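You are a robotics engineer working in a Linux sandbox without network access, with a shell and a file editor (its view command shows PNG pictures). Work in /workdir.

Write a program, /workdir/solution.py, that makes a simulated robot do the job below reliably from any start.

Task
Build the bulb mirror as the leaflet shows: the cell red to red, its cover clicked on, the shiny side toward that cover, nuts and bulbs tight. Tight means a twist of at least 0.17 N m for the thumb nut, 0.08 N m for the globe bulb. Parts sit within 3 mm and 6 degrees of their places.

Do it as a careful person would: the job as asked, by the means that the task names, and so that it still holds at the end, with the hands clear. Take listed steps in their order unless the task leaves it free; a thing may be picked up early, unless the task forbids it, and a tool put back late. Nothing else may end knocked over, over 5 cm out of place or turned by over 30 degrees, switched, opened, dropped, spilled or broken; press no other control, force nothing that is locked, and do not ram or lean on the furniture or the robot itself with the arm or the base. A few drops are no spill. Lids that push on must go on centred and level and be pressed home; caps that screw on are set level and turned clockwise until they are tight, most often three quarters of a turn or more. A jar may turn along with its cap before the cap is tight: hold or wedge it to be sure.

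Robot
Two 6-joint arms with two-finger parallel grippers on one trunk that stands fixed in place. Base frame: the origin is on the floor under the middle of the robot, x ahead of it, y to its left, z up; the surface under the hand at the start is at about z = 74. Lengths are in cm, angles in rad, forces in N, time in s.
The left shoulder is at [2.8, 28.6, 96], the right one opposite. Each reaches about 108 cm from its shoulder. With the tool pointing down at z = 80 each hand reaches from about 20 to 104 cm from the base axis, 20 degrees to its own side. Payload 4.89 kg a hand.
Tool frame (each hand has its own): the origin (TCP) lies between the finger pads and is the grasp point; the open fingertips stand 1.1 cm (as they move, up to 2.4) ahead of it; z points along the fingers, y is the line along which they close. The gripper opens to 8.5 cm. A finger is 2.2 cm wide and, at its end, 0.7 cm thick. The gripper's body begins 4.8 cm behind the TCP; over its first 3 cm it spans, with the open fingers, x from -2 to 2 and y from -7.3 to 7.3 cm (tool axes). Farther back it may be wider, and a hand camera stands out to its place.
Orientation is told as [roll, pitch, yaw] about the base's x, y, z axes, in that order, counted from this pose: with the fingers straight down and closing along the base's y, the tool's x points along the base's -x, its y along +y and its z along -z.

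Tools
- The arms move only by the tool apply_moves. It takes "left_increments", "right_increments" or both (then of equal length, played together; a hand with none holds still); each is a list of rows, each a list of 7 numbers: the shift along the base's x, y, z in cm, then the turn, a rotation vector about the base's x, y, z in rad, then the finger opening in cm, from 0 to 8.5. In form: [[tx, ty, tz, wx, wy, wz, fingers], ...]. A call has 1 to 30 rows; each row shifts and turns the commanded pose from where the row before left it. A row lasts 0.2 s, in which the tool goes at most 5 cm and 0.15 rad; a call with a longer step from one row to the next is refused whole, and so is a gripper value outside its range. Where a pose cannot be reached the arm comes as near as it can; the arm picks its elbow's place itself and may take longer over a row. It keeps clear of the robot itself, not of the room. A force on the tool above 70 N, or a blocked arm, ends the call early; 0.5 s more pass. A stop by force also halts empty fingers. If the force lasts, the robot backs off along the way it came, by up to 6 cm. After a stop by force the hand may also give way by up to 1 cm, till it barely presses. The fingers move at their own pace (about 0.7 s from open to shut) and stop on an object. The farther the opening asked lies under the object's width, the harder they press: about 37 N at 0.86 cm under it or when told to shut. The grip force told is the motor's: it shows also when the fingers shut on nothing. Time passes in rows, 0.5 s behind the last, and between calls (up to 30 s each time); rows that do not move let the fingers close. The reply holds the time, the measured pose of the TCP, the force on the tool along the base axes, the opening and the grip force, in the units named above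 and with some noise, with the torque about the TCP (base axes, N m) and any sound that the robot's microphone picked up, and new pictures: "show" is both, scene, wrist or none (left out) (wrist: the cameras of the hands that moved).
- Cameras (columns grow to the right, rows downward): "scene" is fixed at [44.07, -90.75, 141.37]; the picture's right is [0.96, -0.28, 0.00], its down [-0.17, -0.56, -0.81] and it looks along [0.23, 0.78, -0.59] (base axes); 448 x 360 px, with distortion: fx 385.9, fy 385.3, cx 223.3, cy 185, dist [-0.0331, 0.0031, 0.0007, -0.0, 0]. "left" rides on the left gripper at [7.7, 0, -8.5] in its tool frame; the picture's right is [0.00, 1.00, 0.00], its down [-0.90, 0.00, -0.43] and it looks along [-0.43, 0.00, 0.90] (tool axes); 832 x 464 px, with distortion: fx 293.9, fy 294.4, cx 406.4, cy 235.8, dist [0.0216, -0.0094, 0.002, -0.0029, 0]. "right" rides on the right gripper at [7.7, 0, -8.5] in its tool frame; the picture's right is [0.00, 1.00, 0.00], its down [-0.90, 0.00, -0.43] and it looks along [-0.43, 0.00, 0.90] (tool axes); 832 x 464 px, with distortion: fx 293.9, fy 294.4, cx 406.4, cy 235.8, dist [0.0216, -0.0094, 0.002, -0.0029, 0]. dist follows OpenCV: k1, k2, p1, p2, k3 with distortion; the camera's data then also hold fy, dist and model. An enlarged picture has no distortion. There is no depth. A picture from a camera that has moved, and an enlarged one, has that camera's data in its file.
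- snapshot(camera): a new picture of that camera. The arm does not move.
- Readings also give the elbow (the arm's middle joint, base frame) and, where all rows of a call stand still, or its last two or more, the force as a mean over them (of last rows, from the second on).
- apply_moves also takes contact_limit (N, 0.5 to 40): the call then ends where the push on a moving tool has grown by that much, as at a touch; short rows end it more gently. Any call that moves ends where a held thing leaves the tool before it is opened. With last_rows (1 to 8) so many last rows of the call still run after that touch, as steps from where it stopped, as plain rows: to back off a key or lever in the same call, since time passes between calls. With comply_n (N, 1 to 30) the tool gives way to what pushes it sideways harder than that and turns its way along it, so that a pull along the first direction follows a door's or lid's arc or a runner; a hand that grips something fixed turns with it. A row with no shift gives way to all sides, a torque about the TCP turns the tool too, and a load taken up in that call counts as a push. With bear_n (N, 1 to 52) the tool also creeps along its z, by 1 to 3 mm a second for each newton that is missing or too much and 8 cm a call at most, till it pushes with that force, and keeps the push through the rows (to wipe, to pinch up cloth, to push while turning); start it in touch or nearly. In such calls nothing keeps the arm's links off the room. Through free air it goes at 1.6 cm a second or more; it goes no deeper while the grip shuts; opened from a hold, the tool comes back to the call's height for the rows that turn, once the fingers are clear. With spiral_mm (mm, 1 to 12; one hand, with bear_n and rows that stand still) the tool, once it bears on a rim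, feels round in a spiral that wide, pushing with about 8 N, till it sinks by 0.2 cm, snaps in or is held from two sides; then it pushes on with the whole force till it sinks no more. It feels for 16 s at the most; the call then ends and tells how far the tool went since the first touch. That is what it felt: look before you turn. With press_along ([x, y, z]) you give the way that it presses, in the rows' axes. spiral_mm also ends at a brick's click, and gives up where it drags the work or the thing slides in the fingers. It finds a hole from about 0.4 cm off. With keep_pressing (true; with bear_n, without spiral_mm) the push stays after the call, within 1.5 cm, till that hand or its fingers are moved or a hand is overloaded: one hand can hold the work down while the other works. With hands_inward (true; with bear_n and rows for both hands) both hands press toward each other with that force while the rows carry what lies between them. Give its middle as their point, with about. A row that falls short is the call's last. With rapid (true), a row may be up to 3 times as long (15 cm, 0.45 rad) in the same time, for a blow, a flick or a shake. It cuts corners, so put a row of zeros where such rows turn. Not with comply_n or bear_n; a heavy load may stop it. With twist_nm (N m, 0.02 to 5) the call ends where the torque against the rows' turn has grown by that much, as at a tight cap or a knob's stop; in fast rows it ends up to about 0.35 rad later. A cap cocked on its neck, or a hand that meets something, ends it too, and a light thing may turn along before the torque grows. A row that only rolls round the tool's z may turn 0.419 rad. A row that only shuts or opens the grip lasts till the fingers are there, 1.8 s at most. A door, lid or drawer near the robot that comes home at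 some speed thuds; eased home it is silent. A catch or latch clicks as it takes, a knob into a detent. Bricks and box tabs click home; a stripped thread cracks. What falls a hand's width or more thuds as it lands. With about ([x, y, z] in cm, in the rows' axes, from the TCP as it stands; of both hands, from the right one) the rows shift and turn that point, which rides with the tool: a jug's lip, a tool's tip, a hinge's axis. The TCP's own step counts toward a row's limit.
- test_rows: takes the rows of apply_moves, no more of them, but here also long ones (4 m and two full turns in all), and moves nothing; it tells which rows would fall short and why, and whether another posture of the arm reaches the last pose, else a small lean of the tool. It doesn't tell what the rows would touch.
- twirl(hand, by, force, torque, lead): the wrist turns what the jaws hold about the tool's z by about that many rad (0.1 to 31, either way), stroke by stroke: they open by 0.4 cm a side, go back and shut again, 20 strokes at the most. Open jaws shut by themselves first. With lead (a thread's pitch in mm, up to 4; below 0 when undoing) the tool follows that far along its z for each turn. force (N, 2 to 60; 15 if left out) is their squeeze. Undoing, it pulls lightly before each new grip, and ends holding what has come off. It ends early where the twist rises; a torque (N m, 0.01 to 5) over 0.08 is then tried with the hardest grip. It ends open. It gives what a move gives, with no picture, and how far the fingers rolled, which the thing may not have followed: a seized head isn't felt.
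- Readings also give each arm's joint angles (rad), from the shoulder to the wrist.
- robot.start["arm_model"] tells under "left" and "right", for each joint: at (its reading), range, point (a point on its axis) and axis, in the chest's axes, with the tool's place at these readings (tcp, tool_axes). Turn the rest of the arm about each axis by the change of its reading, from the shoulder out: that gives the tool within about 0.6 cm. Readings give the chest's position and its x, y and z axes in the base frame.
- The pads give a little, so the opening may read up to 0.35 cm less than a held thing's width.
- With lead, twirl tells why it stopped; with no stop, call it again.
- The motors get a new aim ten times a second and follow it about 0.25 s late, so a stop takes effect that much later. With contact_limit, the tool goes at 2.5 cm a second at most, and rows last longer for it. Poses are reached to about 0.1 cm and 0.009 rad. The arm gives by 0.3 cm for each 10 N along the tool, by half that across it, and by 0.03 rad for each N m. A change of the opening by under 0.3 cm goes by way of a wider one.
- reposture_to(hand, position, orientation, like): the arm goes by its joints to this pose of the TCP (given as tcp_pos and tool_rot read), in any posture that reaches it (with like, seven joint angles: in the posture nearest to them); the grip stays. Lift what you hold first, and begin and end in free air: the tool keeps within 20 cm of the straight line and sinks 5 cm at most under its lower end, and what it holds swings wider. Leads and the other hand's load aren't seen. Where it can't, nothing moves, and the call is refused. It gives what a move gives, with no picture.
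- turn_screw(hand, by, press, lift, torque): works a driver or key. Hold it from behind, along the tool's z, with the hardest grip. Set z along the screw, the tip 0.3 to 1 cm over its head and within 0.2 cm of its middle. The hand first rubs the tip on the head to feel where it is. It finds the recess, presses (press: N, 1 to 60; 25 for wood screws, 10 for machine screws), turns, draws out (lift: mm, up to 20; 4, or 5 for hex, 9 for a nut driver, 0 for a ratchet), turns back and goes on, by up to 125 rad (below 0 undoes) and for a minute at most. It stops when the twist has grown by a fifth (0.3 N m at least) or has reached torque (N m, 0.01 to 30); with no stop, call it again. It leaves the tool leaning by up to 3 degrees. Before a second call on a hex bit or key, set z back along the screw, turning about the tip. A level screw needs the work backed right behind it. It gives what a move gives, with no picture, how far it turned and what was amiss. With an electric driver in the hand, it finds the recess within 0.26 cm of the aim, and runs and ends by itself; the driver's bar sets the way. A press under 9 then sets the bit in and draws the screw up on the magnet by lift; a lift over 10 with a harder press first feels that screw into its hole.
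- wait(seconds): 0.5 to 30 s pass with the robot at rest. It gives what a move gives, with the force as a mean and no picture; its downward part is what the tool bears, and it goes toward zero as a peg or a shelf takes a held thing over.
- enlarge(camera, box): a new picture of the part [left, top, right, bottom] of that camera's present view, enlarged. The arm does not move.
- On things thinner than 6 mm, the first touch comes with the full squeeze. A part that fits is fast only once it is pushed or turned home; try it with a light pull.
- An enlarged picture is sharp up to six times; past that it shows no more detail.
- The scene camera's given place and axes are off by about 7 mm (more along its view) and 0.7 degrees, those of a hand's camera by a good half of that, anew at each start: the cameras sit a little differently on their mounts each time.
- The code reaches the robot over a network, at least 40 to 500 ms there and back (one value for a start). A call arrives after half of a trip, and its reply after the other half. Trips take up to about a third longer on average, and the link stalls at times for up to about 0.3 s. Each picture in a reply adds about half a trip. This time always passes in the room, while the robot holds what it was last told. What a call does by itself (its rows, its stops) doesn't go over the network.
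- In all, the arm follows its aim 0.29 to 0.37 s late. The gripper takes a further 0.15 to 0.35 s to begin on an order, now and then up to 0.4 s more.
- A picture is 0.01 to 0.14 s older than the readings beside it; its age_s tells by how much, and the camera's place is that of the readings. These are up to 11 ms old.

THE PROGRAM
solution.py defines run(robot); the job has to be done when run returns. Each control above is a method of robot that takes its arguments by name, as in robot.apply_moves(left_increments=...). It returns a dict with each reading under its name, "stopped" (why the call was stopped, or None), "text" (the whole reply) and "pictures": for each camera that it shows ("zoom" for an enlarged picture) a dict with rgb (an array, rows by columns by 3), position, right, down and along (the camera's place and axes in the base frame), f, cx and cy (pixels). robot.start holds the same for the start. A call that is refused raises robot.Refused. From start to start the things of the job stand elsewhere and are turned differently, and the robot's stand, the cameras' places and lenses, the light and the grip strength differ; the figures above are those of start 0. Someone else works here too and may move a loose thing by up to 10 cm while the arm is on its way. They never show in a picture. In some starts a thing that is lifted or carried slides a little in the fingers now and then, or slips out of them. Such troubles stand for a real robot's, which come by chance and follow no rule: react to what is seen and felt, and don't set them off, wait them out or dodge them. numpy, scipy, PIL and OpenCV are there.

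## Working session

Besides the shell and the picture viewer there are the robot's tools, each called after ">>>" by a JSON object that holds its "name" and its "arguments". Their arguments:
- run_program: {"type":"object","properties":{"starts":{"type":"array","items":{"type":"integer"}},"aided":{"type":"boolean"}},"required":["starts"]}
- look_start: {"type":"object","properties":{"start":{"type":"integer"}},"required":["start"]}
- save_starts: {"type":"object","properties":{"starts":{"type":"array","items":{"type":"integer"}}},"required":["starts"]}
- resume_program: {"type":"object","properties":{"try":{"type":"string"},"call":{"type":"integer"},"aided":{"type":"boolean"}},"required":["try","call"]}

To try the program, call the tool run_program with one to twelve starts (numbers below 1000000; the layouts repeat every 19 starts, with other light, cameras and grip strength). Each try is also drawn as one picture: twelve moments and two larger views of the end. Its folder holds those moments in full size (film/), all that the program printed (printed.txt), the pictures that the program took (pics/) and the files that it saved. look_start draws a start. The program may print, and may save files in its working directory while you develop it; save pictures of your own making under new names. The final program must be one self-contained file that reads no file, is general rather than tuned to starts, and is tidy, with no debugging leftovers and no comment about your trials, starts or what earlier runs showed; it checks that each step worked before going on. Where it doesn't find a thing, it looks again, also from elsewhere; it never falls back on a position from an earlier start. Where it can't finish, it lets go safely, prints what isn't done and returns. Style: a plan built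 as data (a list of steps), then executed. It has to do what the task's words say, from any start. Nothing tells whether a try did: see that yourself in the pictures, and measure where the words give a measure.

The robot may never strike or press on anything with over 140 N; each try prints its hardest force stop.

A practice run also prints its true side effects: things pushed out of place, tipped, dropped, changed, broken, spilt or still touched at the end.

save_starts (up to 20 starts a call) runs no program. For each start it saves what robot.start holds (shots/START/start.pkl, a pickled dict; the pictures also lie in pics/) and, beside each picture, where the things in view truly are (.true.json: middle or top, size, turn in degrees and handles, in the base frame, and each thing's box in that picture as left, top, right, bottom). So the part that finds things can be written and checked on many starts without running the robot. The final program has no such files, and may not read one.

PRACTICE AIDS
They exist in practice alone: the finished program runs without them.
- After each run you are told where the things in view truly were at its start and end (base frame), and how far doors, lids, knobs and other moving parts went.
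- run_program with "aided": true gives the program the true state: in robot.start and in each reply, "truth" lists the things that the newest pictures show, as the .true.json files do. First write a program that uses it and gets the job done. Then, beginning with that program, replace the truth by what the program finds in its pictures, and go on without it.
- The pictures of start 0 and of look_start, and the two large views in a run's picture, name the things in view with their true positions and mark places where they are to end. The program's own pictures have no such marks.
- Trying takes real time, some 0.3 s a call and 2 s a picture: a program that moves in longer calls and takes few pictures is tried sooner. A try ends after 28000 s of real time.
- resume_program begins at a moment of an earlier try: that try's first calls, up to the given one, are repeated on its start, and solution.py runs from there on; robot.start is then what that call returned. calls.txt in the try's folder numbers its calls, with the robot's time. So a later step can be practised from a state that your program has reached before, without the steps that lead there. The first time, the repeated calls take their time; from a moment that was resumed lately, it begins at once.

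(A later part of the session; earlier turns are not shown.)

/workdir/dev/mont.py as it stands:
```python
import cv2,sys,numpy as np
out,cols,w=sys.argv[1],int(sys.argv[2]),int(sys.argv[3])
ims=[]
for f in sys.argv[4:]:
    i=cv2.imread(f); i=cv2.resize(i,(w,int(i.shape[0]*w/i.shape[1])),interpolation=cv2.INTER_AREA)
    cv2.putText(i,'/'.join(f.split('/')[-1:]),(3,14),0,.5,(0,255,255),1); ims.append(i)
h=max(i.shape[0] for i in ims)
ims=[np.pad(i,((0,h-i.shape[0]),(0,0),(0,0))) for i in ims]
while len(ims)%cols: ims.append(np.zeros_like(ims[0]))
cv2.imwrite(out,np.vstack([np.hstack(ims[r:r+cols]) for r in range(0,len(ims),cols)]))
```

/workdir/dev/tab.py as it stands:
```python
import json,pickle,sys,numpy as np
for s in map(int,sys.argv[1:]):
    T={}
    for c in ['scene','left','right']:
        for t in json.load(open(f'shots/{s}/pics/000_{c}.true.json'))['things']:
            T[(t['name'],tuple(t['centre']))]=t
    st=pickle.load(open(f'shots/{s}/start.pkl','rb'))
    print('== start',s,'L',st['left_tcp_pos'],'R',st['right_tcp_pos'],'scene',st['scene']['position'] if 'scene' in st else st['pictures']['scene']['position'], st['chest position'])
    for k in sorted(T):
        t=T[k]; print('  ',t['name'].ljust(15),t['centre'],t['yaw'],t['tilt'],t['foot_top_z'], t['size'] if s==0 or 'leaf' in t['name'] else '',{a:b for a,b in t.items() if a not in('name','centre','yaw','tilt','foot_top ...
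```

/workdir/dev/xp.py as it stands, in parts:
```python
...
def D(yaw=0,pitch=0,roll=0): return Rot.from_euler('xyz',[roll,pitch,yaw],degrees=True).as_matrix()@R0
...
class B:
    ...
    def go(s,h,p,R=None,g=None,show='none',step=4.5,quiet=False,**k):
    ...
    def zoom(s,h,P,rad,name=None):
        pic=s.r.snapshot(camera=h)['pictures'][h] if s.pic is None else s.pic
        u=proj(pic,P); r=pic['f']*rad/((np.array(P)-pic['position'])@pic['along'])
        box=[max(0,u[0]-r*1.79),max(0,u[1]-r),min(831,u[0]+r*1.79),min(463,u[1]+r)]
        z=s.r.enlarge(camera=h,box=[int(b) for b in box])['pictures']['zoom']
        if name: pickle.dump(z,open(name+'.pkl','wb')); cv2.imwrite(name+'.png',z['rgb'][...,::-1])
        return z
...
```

View /workdir/tmp/m1.png

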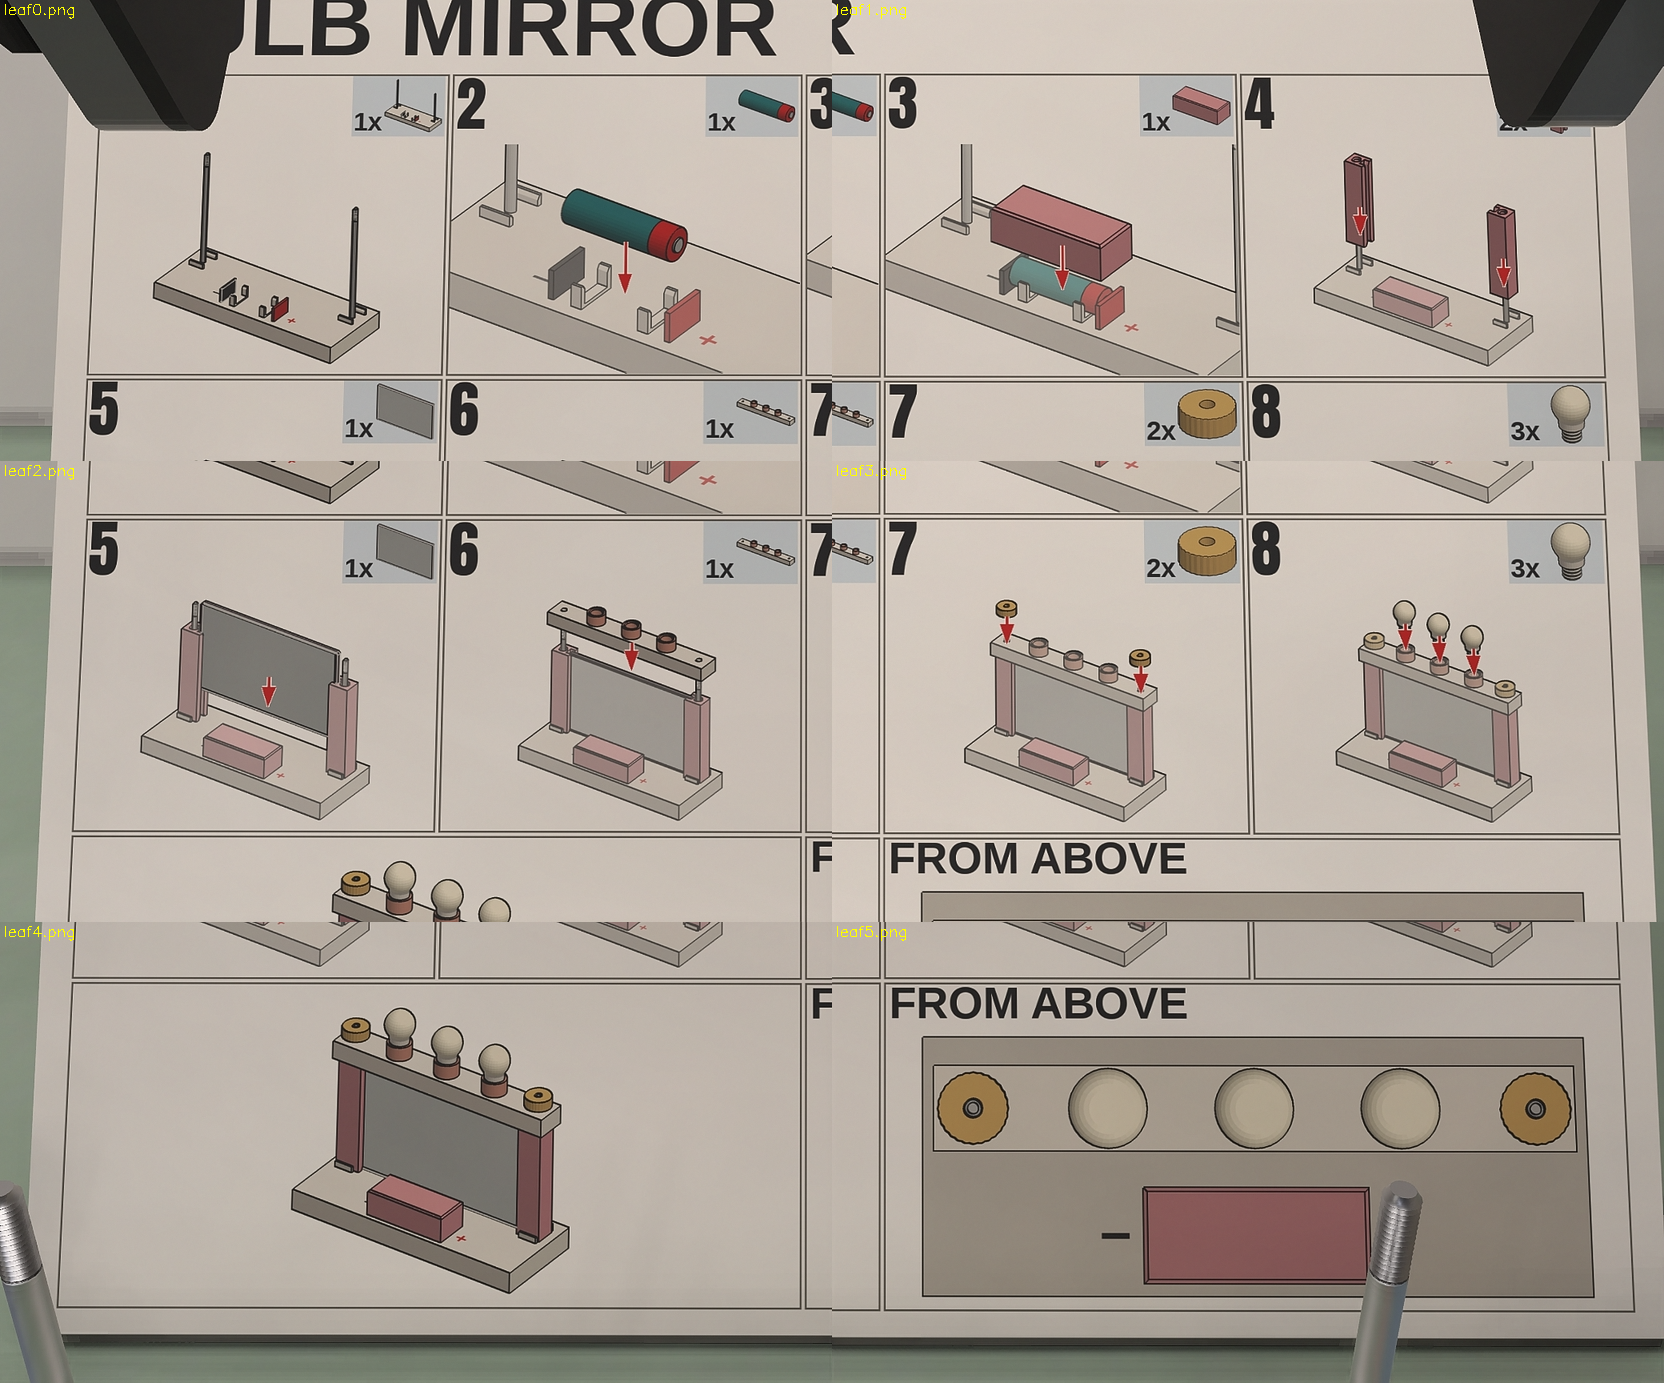

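View /workdir/tmp/m2.png

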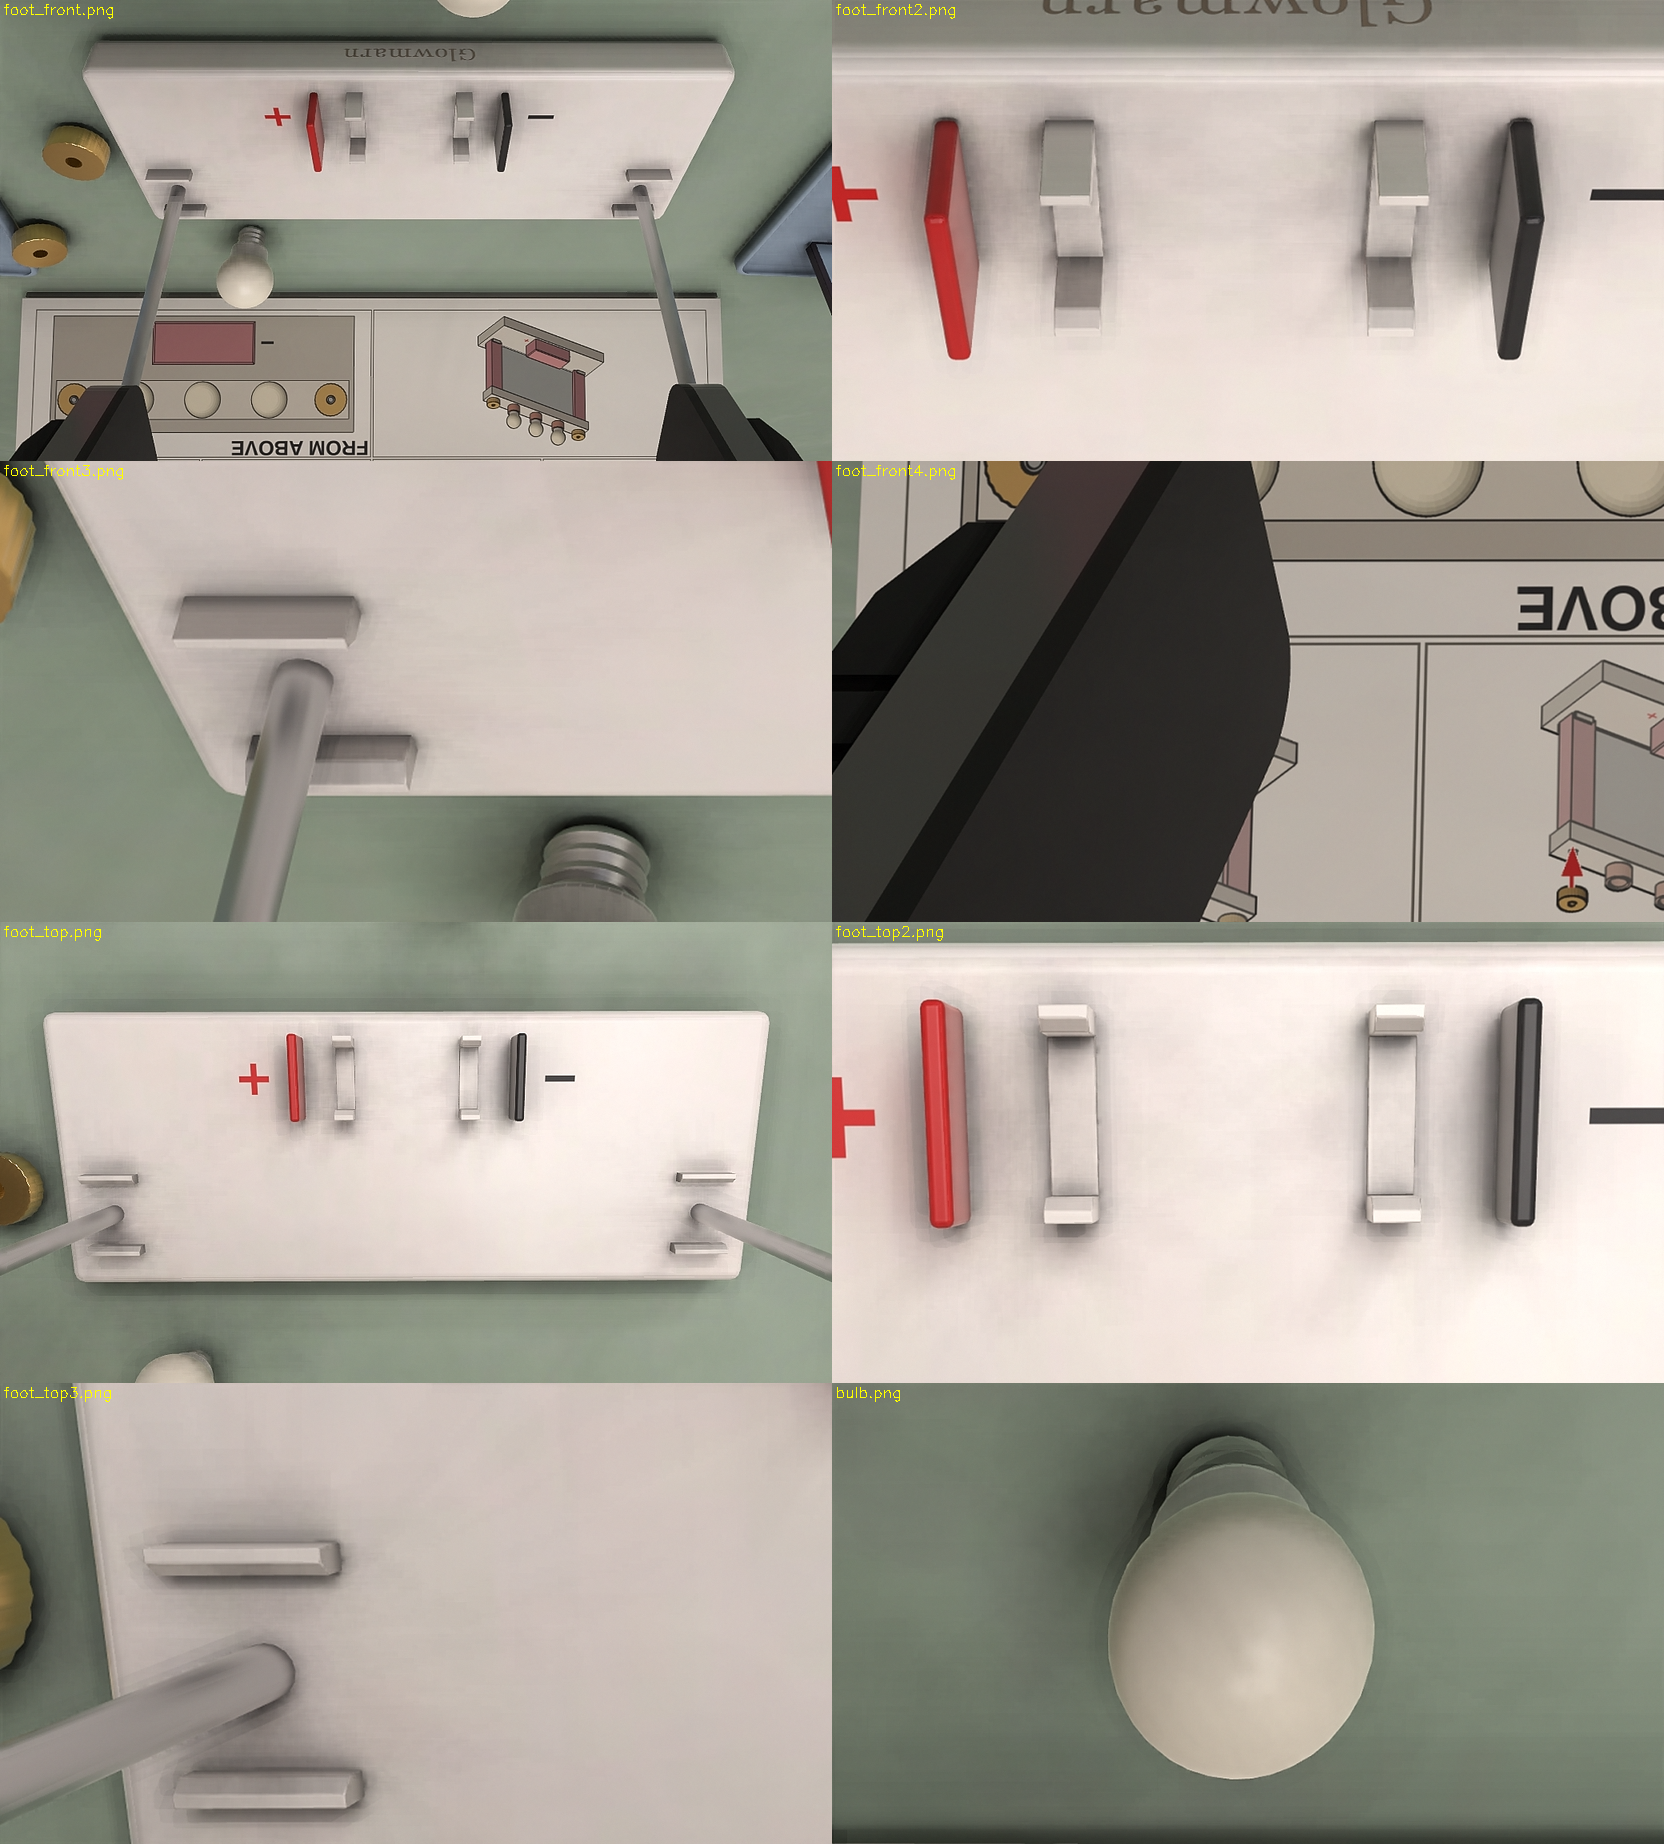

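View /workdir/tmp/m3.png

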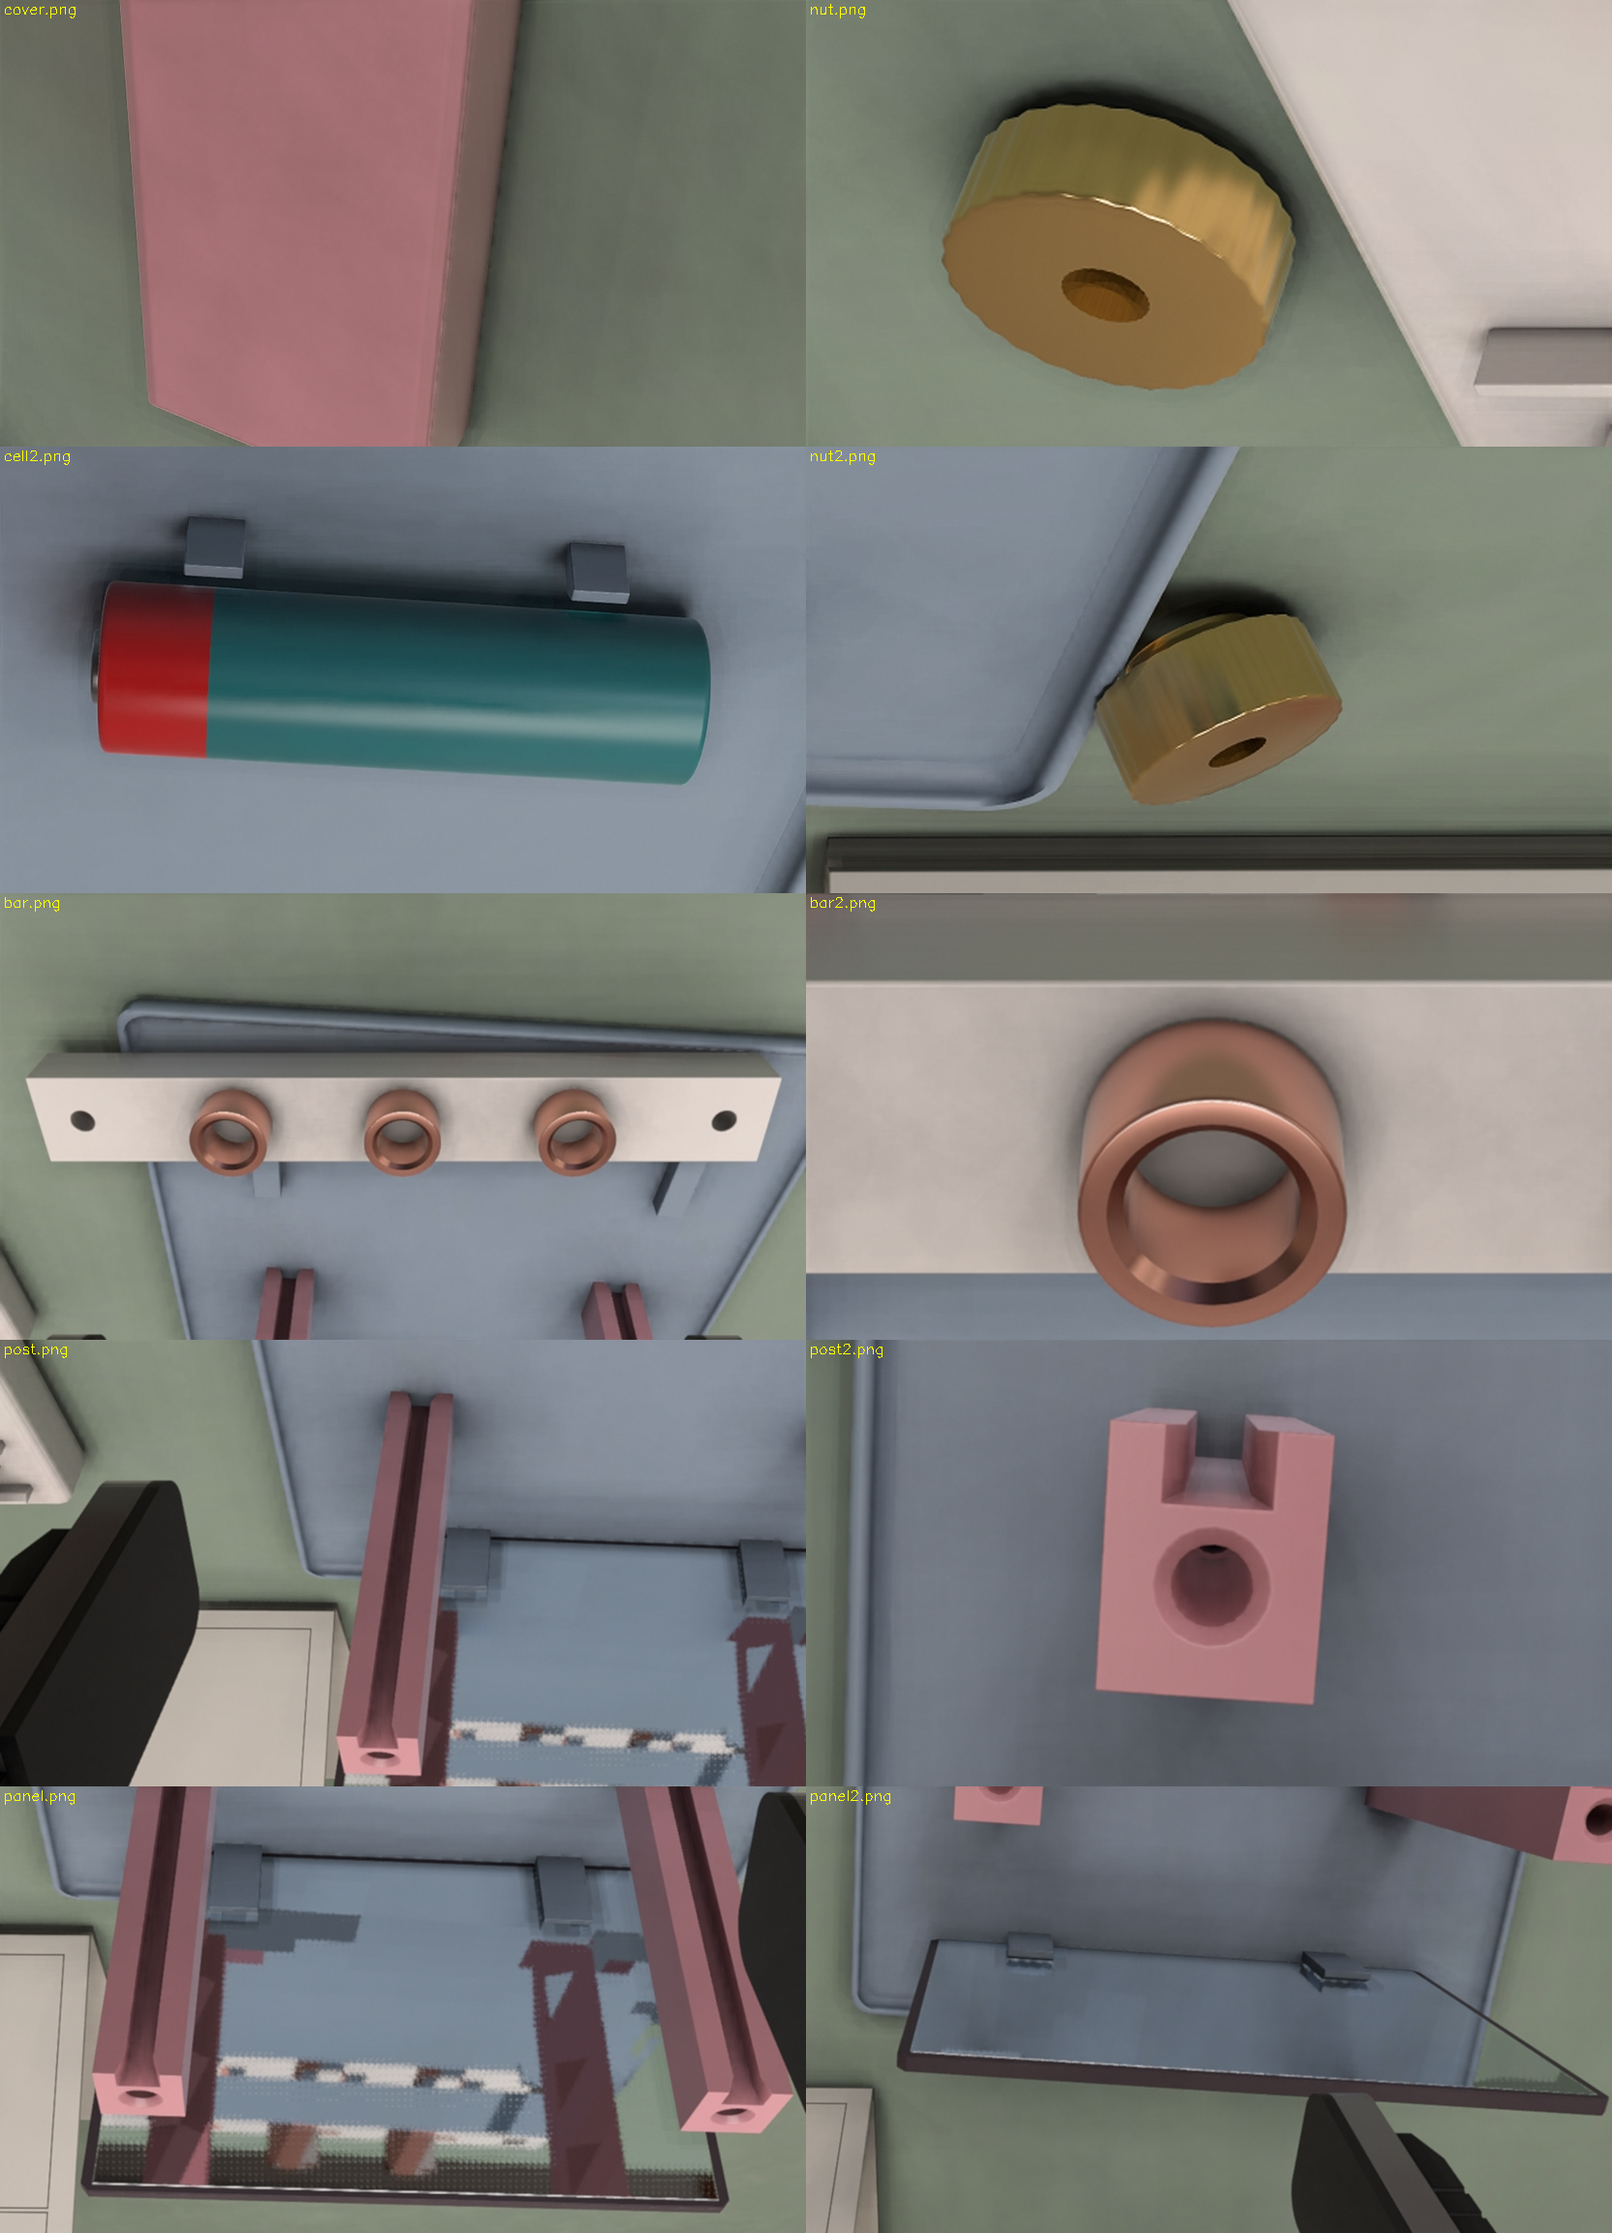

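```bash
cd /workdir
cat > solution.py <<'E'
import sys; sys.path.insert(0,'/workdir/dev')
from xp import *
def run(robot):
    b=B(robot); data=[]
    def shot(h,name,P,yaw,pitch,dist,rad,side=-0.15,roll=0):
        R=D(yaw,pitch,roll)
        p,Rc=b.cmd[h]
        b.go(h,[p[0],p[1],max(p[2],100)],quiet=True)
        y0=np.degrees(np.arctan2(-Rc[1,0],-Rc[0,0]))
        for y in np.linspace(y0,yaw,3)[1:]: b.go(h,[P[0]-3,P[1],102],D(y,pitch,roll),quiet=True)
        along=R@np.array([-.431,0,.902]); dn=R@np.array([-.902,0,-.431])
        cam=np.array(P)-dist*(along*np.cos(side)+dn*np.sin(side))
        b.go(h,cam-R@np.array([7.7,0,-8.5]),R)
        r=b.go(h,*b.cmd[h],show='wrist',quiet=True); b.pic=r['pictures'][h]
        z=b.zoom(h,P,rad)
        data.append(dict(hand=h,name=name,full=b.pic,zoom=z,read={k:v for k,v in r.items() if k!='pictures'}))
    b.go('left',[45,55,104],D())
    F=[60.5,7,79]
    for yaw,pitch,dist in [(0,15,30),(0,-20,32),(60,0,30),(120,-15,33),(-60,-15,32),(-110,10,29)]: shot('right','foot',F,yaw,pitch,dist,10)
    for nm,P,rad in [('cell',[53.0, -17.8, 75.4],3.5),('cover',[46.7,-3.6,75.2],4.5),('nut',[61.8,-7.5,74.6],2.2),('bulb',[67.7,-20.7,76.7],3)]:
        for yaw,pitch in [(0,10),(70,-25),(-20,-30)] : shot('right',nm,P,yaw,pitch,21 if nm!='nut' else 25,rad)
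    b.go('right',[50,-30,104],D()); b.go('right',[45,-45,104],D())
    for yaw,pitch,dist in [(0,15,30),(0,-20,32),(-60,0,30),(-120,-15,33),(60,-15,32),(110,10,29)]: shot('left','foot',F,yaw,pitch,dist,10)
    for nm,P,rad,dist in [('bar',[50.7, 35.5, 76.7],9,26),('post',[62.0, 30.7, 81.0],6.5,24),('panel',[69.8, 37.3, 80.9],9,26)]:
        for yaw,pitch in [(0,10),(70,-20),(-20,-25),(-120,-15)] : shot('left',nm,P,yaw,pitch,dist,rad)
    pickle.dump(data,open('data.pkl','wb'))
E
```

```text
(no output)
```

>>> {"name": "run_program", "arguments": {"starts": [2]}}

```text
start 2: the program ran to its end; ended at 364 s after 219 calls; force stops 0; side effects: none; picture: runs/005_start2/film.png
truly, at the start (base frame, cm): mirror foot middle [60.5, 7.0, 82.2], turned -90.0 degrees; grooved post middle [62.9, 44.7, 80.0], turned 176.0 degrees; grooved post middle [62.0, 30.7, 80.0], turned 176.0 degrees; mirror panel middle [69.8, 37.3, 79.9], turned -94.0 degrees; light bar middle [50.7, 35.5, 76.7], turned -90.0 degrees; battery cell middle [53.0, -17.8, 75.4], turned -96.0 degrees; battery cover middle [46.7, -3.6, 75.2], turned -29.0 degrees; thumb nut middle [68.7, -12.2, 74.9], turned 70.0 degrees; thumb nut middle [61.8, -7.5, 74.6], turned 84.0 degrees; globe bulb middle [51.2, 8.9, 76.2], turned -116.0 degrees; globe bulb middle [67.7, -20.7, 76.7], turned -86.0 degrees; globe bulb middle [68.8, -1.3, 76.2], turned -175.0 degrees; frame tray middle [60.7, 37.8, 75.7], turned -94.0 degrees; bulb tray middle [59.0, -24.4, 75.0], turned -96.0 degrees; mirror leaflet middle [84.7, 4.8, 87.3], turned -90.0 degrees
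truly, at the end (base frame, cm): mirror foot middle [60.5, 7.0, 82.2], turned -90.0 degrees; grooved post middle [62.9, 44.7, 80.0], turned 176.0 degrees; grooved post middle [62.0, 30.7, 80.0], turned 176.0 degrees; mirror panel middle [69.8, 37.3, 79.9], turned -94.0 degrees; light bar middle [50.7, 35.5, 76.7], turned -90.0 degrees; battery cell middle [53.0, -17.8, 75.4], turned -96.0 degrees; battery cover middle [46.7, -3.6, 75.2], turned -29.0 degrees; thumb nut middle [68.7, -12.2, 74.9], turned 70.0 degrees; thumb nut middle [61.8, -7.5, 74.6], turned 84.0 degrees; globe bulb middle [51.2, 8.9, 76.2], turned -116.0 degrees; globe bulb middle [67.7, -20.7, 76.7], turned -86.0 degrees; globe bulb middle [68.8, -1.3, 76.2], turned -175.0 degrees; frame tray middle [60.7, 37.8, 75.7], turned -94.0 degrees; bulb tray middle [59.0, -24.4, 75.0], turned -96.0 degrees; mirror leaflet middle [84.7, 4.8, 87.3], turned -90.0 degrees
0.004, -0.005] F [-0.9, 0.3, 0.0] M [0.0, 0.01, 0.02] w 8.5 0.0 t 183.8  
left [64.72  7.   98.77] -> [64.61, 7.01, 98.75] [0.002, 0.267, -0.002] F [0.0, -0.4, 0.6] M [0.04, -0.02, -0.02] w 8.51 0.1 t 193.1  
left [51.42  7.   99.21] -> [51.41, 6.91, 99.08] [-0.002, -0.349, -0.002] F [0.3, 0.2, 0.2] M [0.01, -0.01, 0.0] w 8.51 0.0 t 201.3  
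left [59.98  7.9  99.19] -> [59.9, 7.91, 99.18] [-0.002, 0.003, -1.046] F [-0.6, -0.3, 0.3] M [-0.02, 0.01, 0.03] w 8.51 0.2 t 210.0  
left [ 64.41  13.77 100.78] -> [64.39, 13.78, 100.69] [0.004, -0.265, -2.094] F [-0.5, 0.5, -0.3] M [0.0, 0.02, -0.04] w 8.51 0.1 t 219.2  
left [56.86  0.69 99.93] -> [56.76, 0.71, 99.87] [0.004, -0.262, 1.047] F [0.6, -0.7, 0.5] M [0.0, -0.02, 0.0] w 8.51 0.0 t 231.2  
left [59.61  9.44 98.07] -> [59.59, 9.5, 98.02] [0.004, 0.176, 1.92] F [0.3, -0.1, -0.6] M [0.0, -0.01, -0.05] w 8.51 0.0 t 240.0  
left [53.66 35.5  92.79] -> [53.56, 35.49, 92.64] [0.002, 0.178, 0.003] F [-0.5, -0.8, 0.7] M [0.01, -0.02, 0.01] w 8.51 0.1 t 250.1  
left [48.83 30.35 92.12] -> [48.82, 30.38, 92.01] [0.005, -0.349, 1.22] F [0.1, -0.8, 0.0] M [-0.01, -0.04, -0.02] w 8.51 0.0 t 259.8  
left [44.31 37.83 91.58] -> [44.16, 37.82, 91.53] [0.002, -0.44, -0.351] F [0.8, 0.0, 0.4] M [-0.03, 0.03, 0.01] w 8.51 0.1 t 269.8  
left [52.76 39.06 92.54] -> [52.8, 39.07, 92.43] [-0.002, -0.267, -2.094] F [0.7, 0.6, -0.6] M [0.02, -0.03, -0.01] w 8.51 0.0 t 280.1  
left [65.21 30.7  95.11] -> [65.12, 30.69, 95.05] [0.005, 0.173, 0.002] F [0.0, -0.9, 0.4] M [0.04, -0.01, 0.01] w 8.51 0.1 t 291.1  
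left [60.54 26.68 94.82] -> [60.52, 26.78, 94.7] [0.005, -0.346, 1.223] F [-0.2, -0.7, 0.2] M [0.0, 0.01, -0.04] w 8.51 0.0 t 300.7  
left [56.86 32.57 94.4 ] -> [56.84, 32.52, 94.3] [0.002, -0.438, -0.345] F [0.8, -0.5, -0.1] M [-0.01, 0.02, 0.01] w 8.51 0.0 t 310.3  
left [63.53 33.35 95.14] -> [63.59, 33.47, 95.13] [0.003, -0.264, -2.094] F [0.2, 0.0, 0.2] M [0.0, 0.0, 0.02] w 8.51 0.1 t 320.4  
left [72.76 37.3  96.99] -> [72.71, 37.36, 96.86] [0.005, 0.175, -0.003] F [0.5, 0.2, -0.5] M [0.04, 0.0, 0.0] w 8.51 0.0 t 332.1  
left [67.93 32.15 96.32] -> [67.86, 32.11, 96.13] [0.005, -0.351, 1.218] F [0.1, -0.3, -0.3] M [0.0, -0.02, 0.01] w 8.51 0.0 t 342.3  
left [63.41 39.63 95.78] -> [63.36, 39.63, 95.65] [0.004, -0.436, -0.349] F [0.7, -0.6, 0.2] M [0.01, 0.02, -0.01] w 8.51 0.1 t 351.7  
left [71.86 40.86 96.74] -> [71.71, 41.02, 96.75] [0.002, -0.267, -2.089] F [0.2, -0.2, 0.4] M [0.06, -0.04, -0.01] w 8.51 0.1 t 361.5
```

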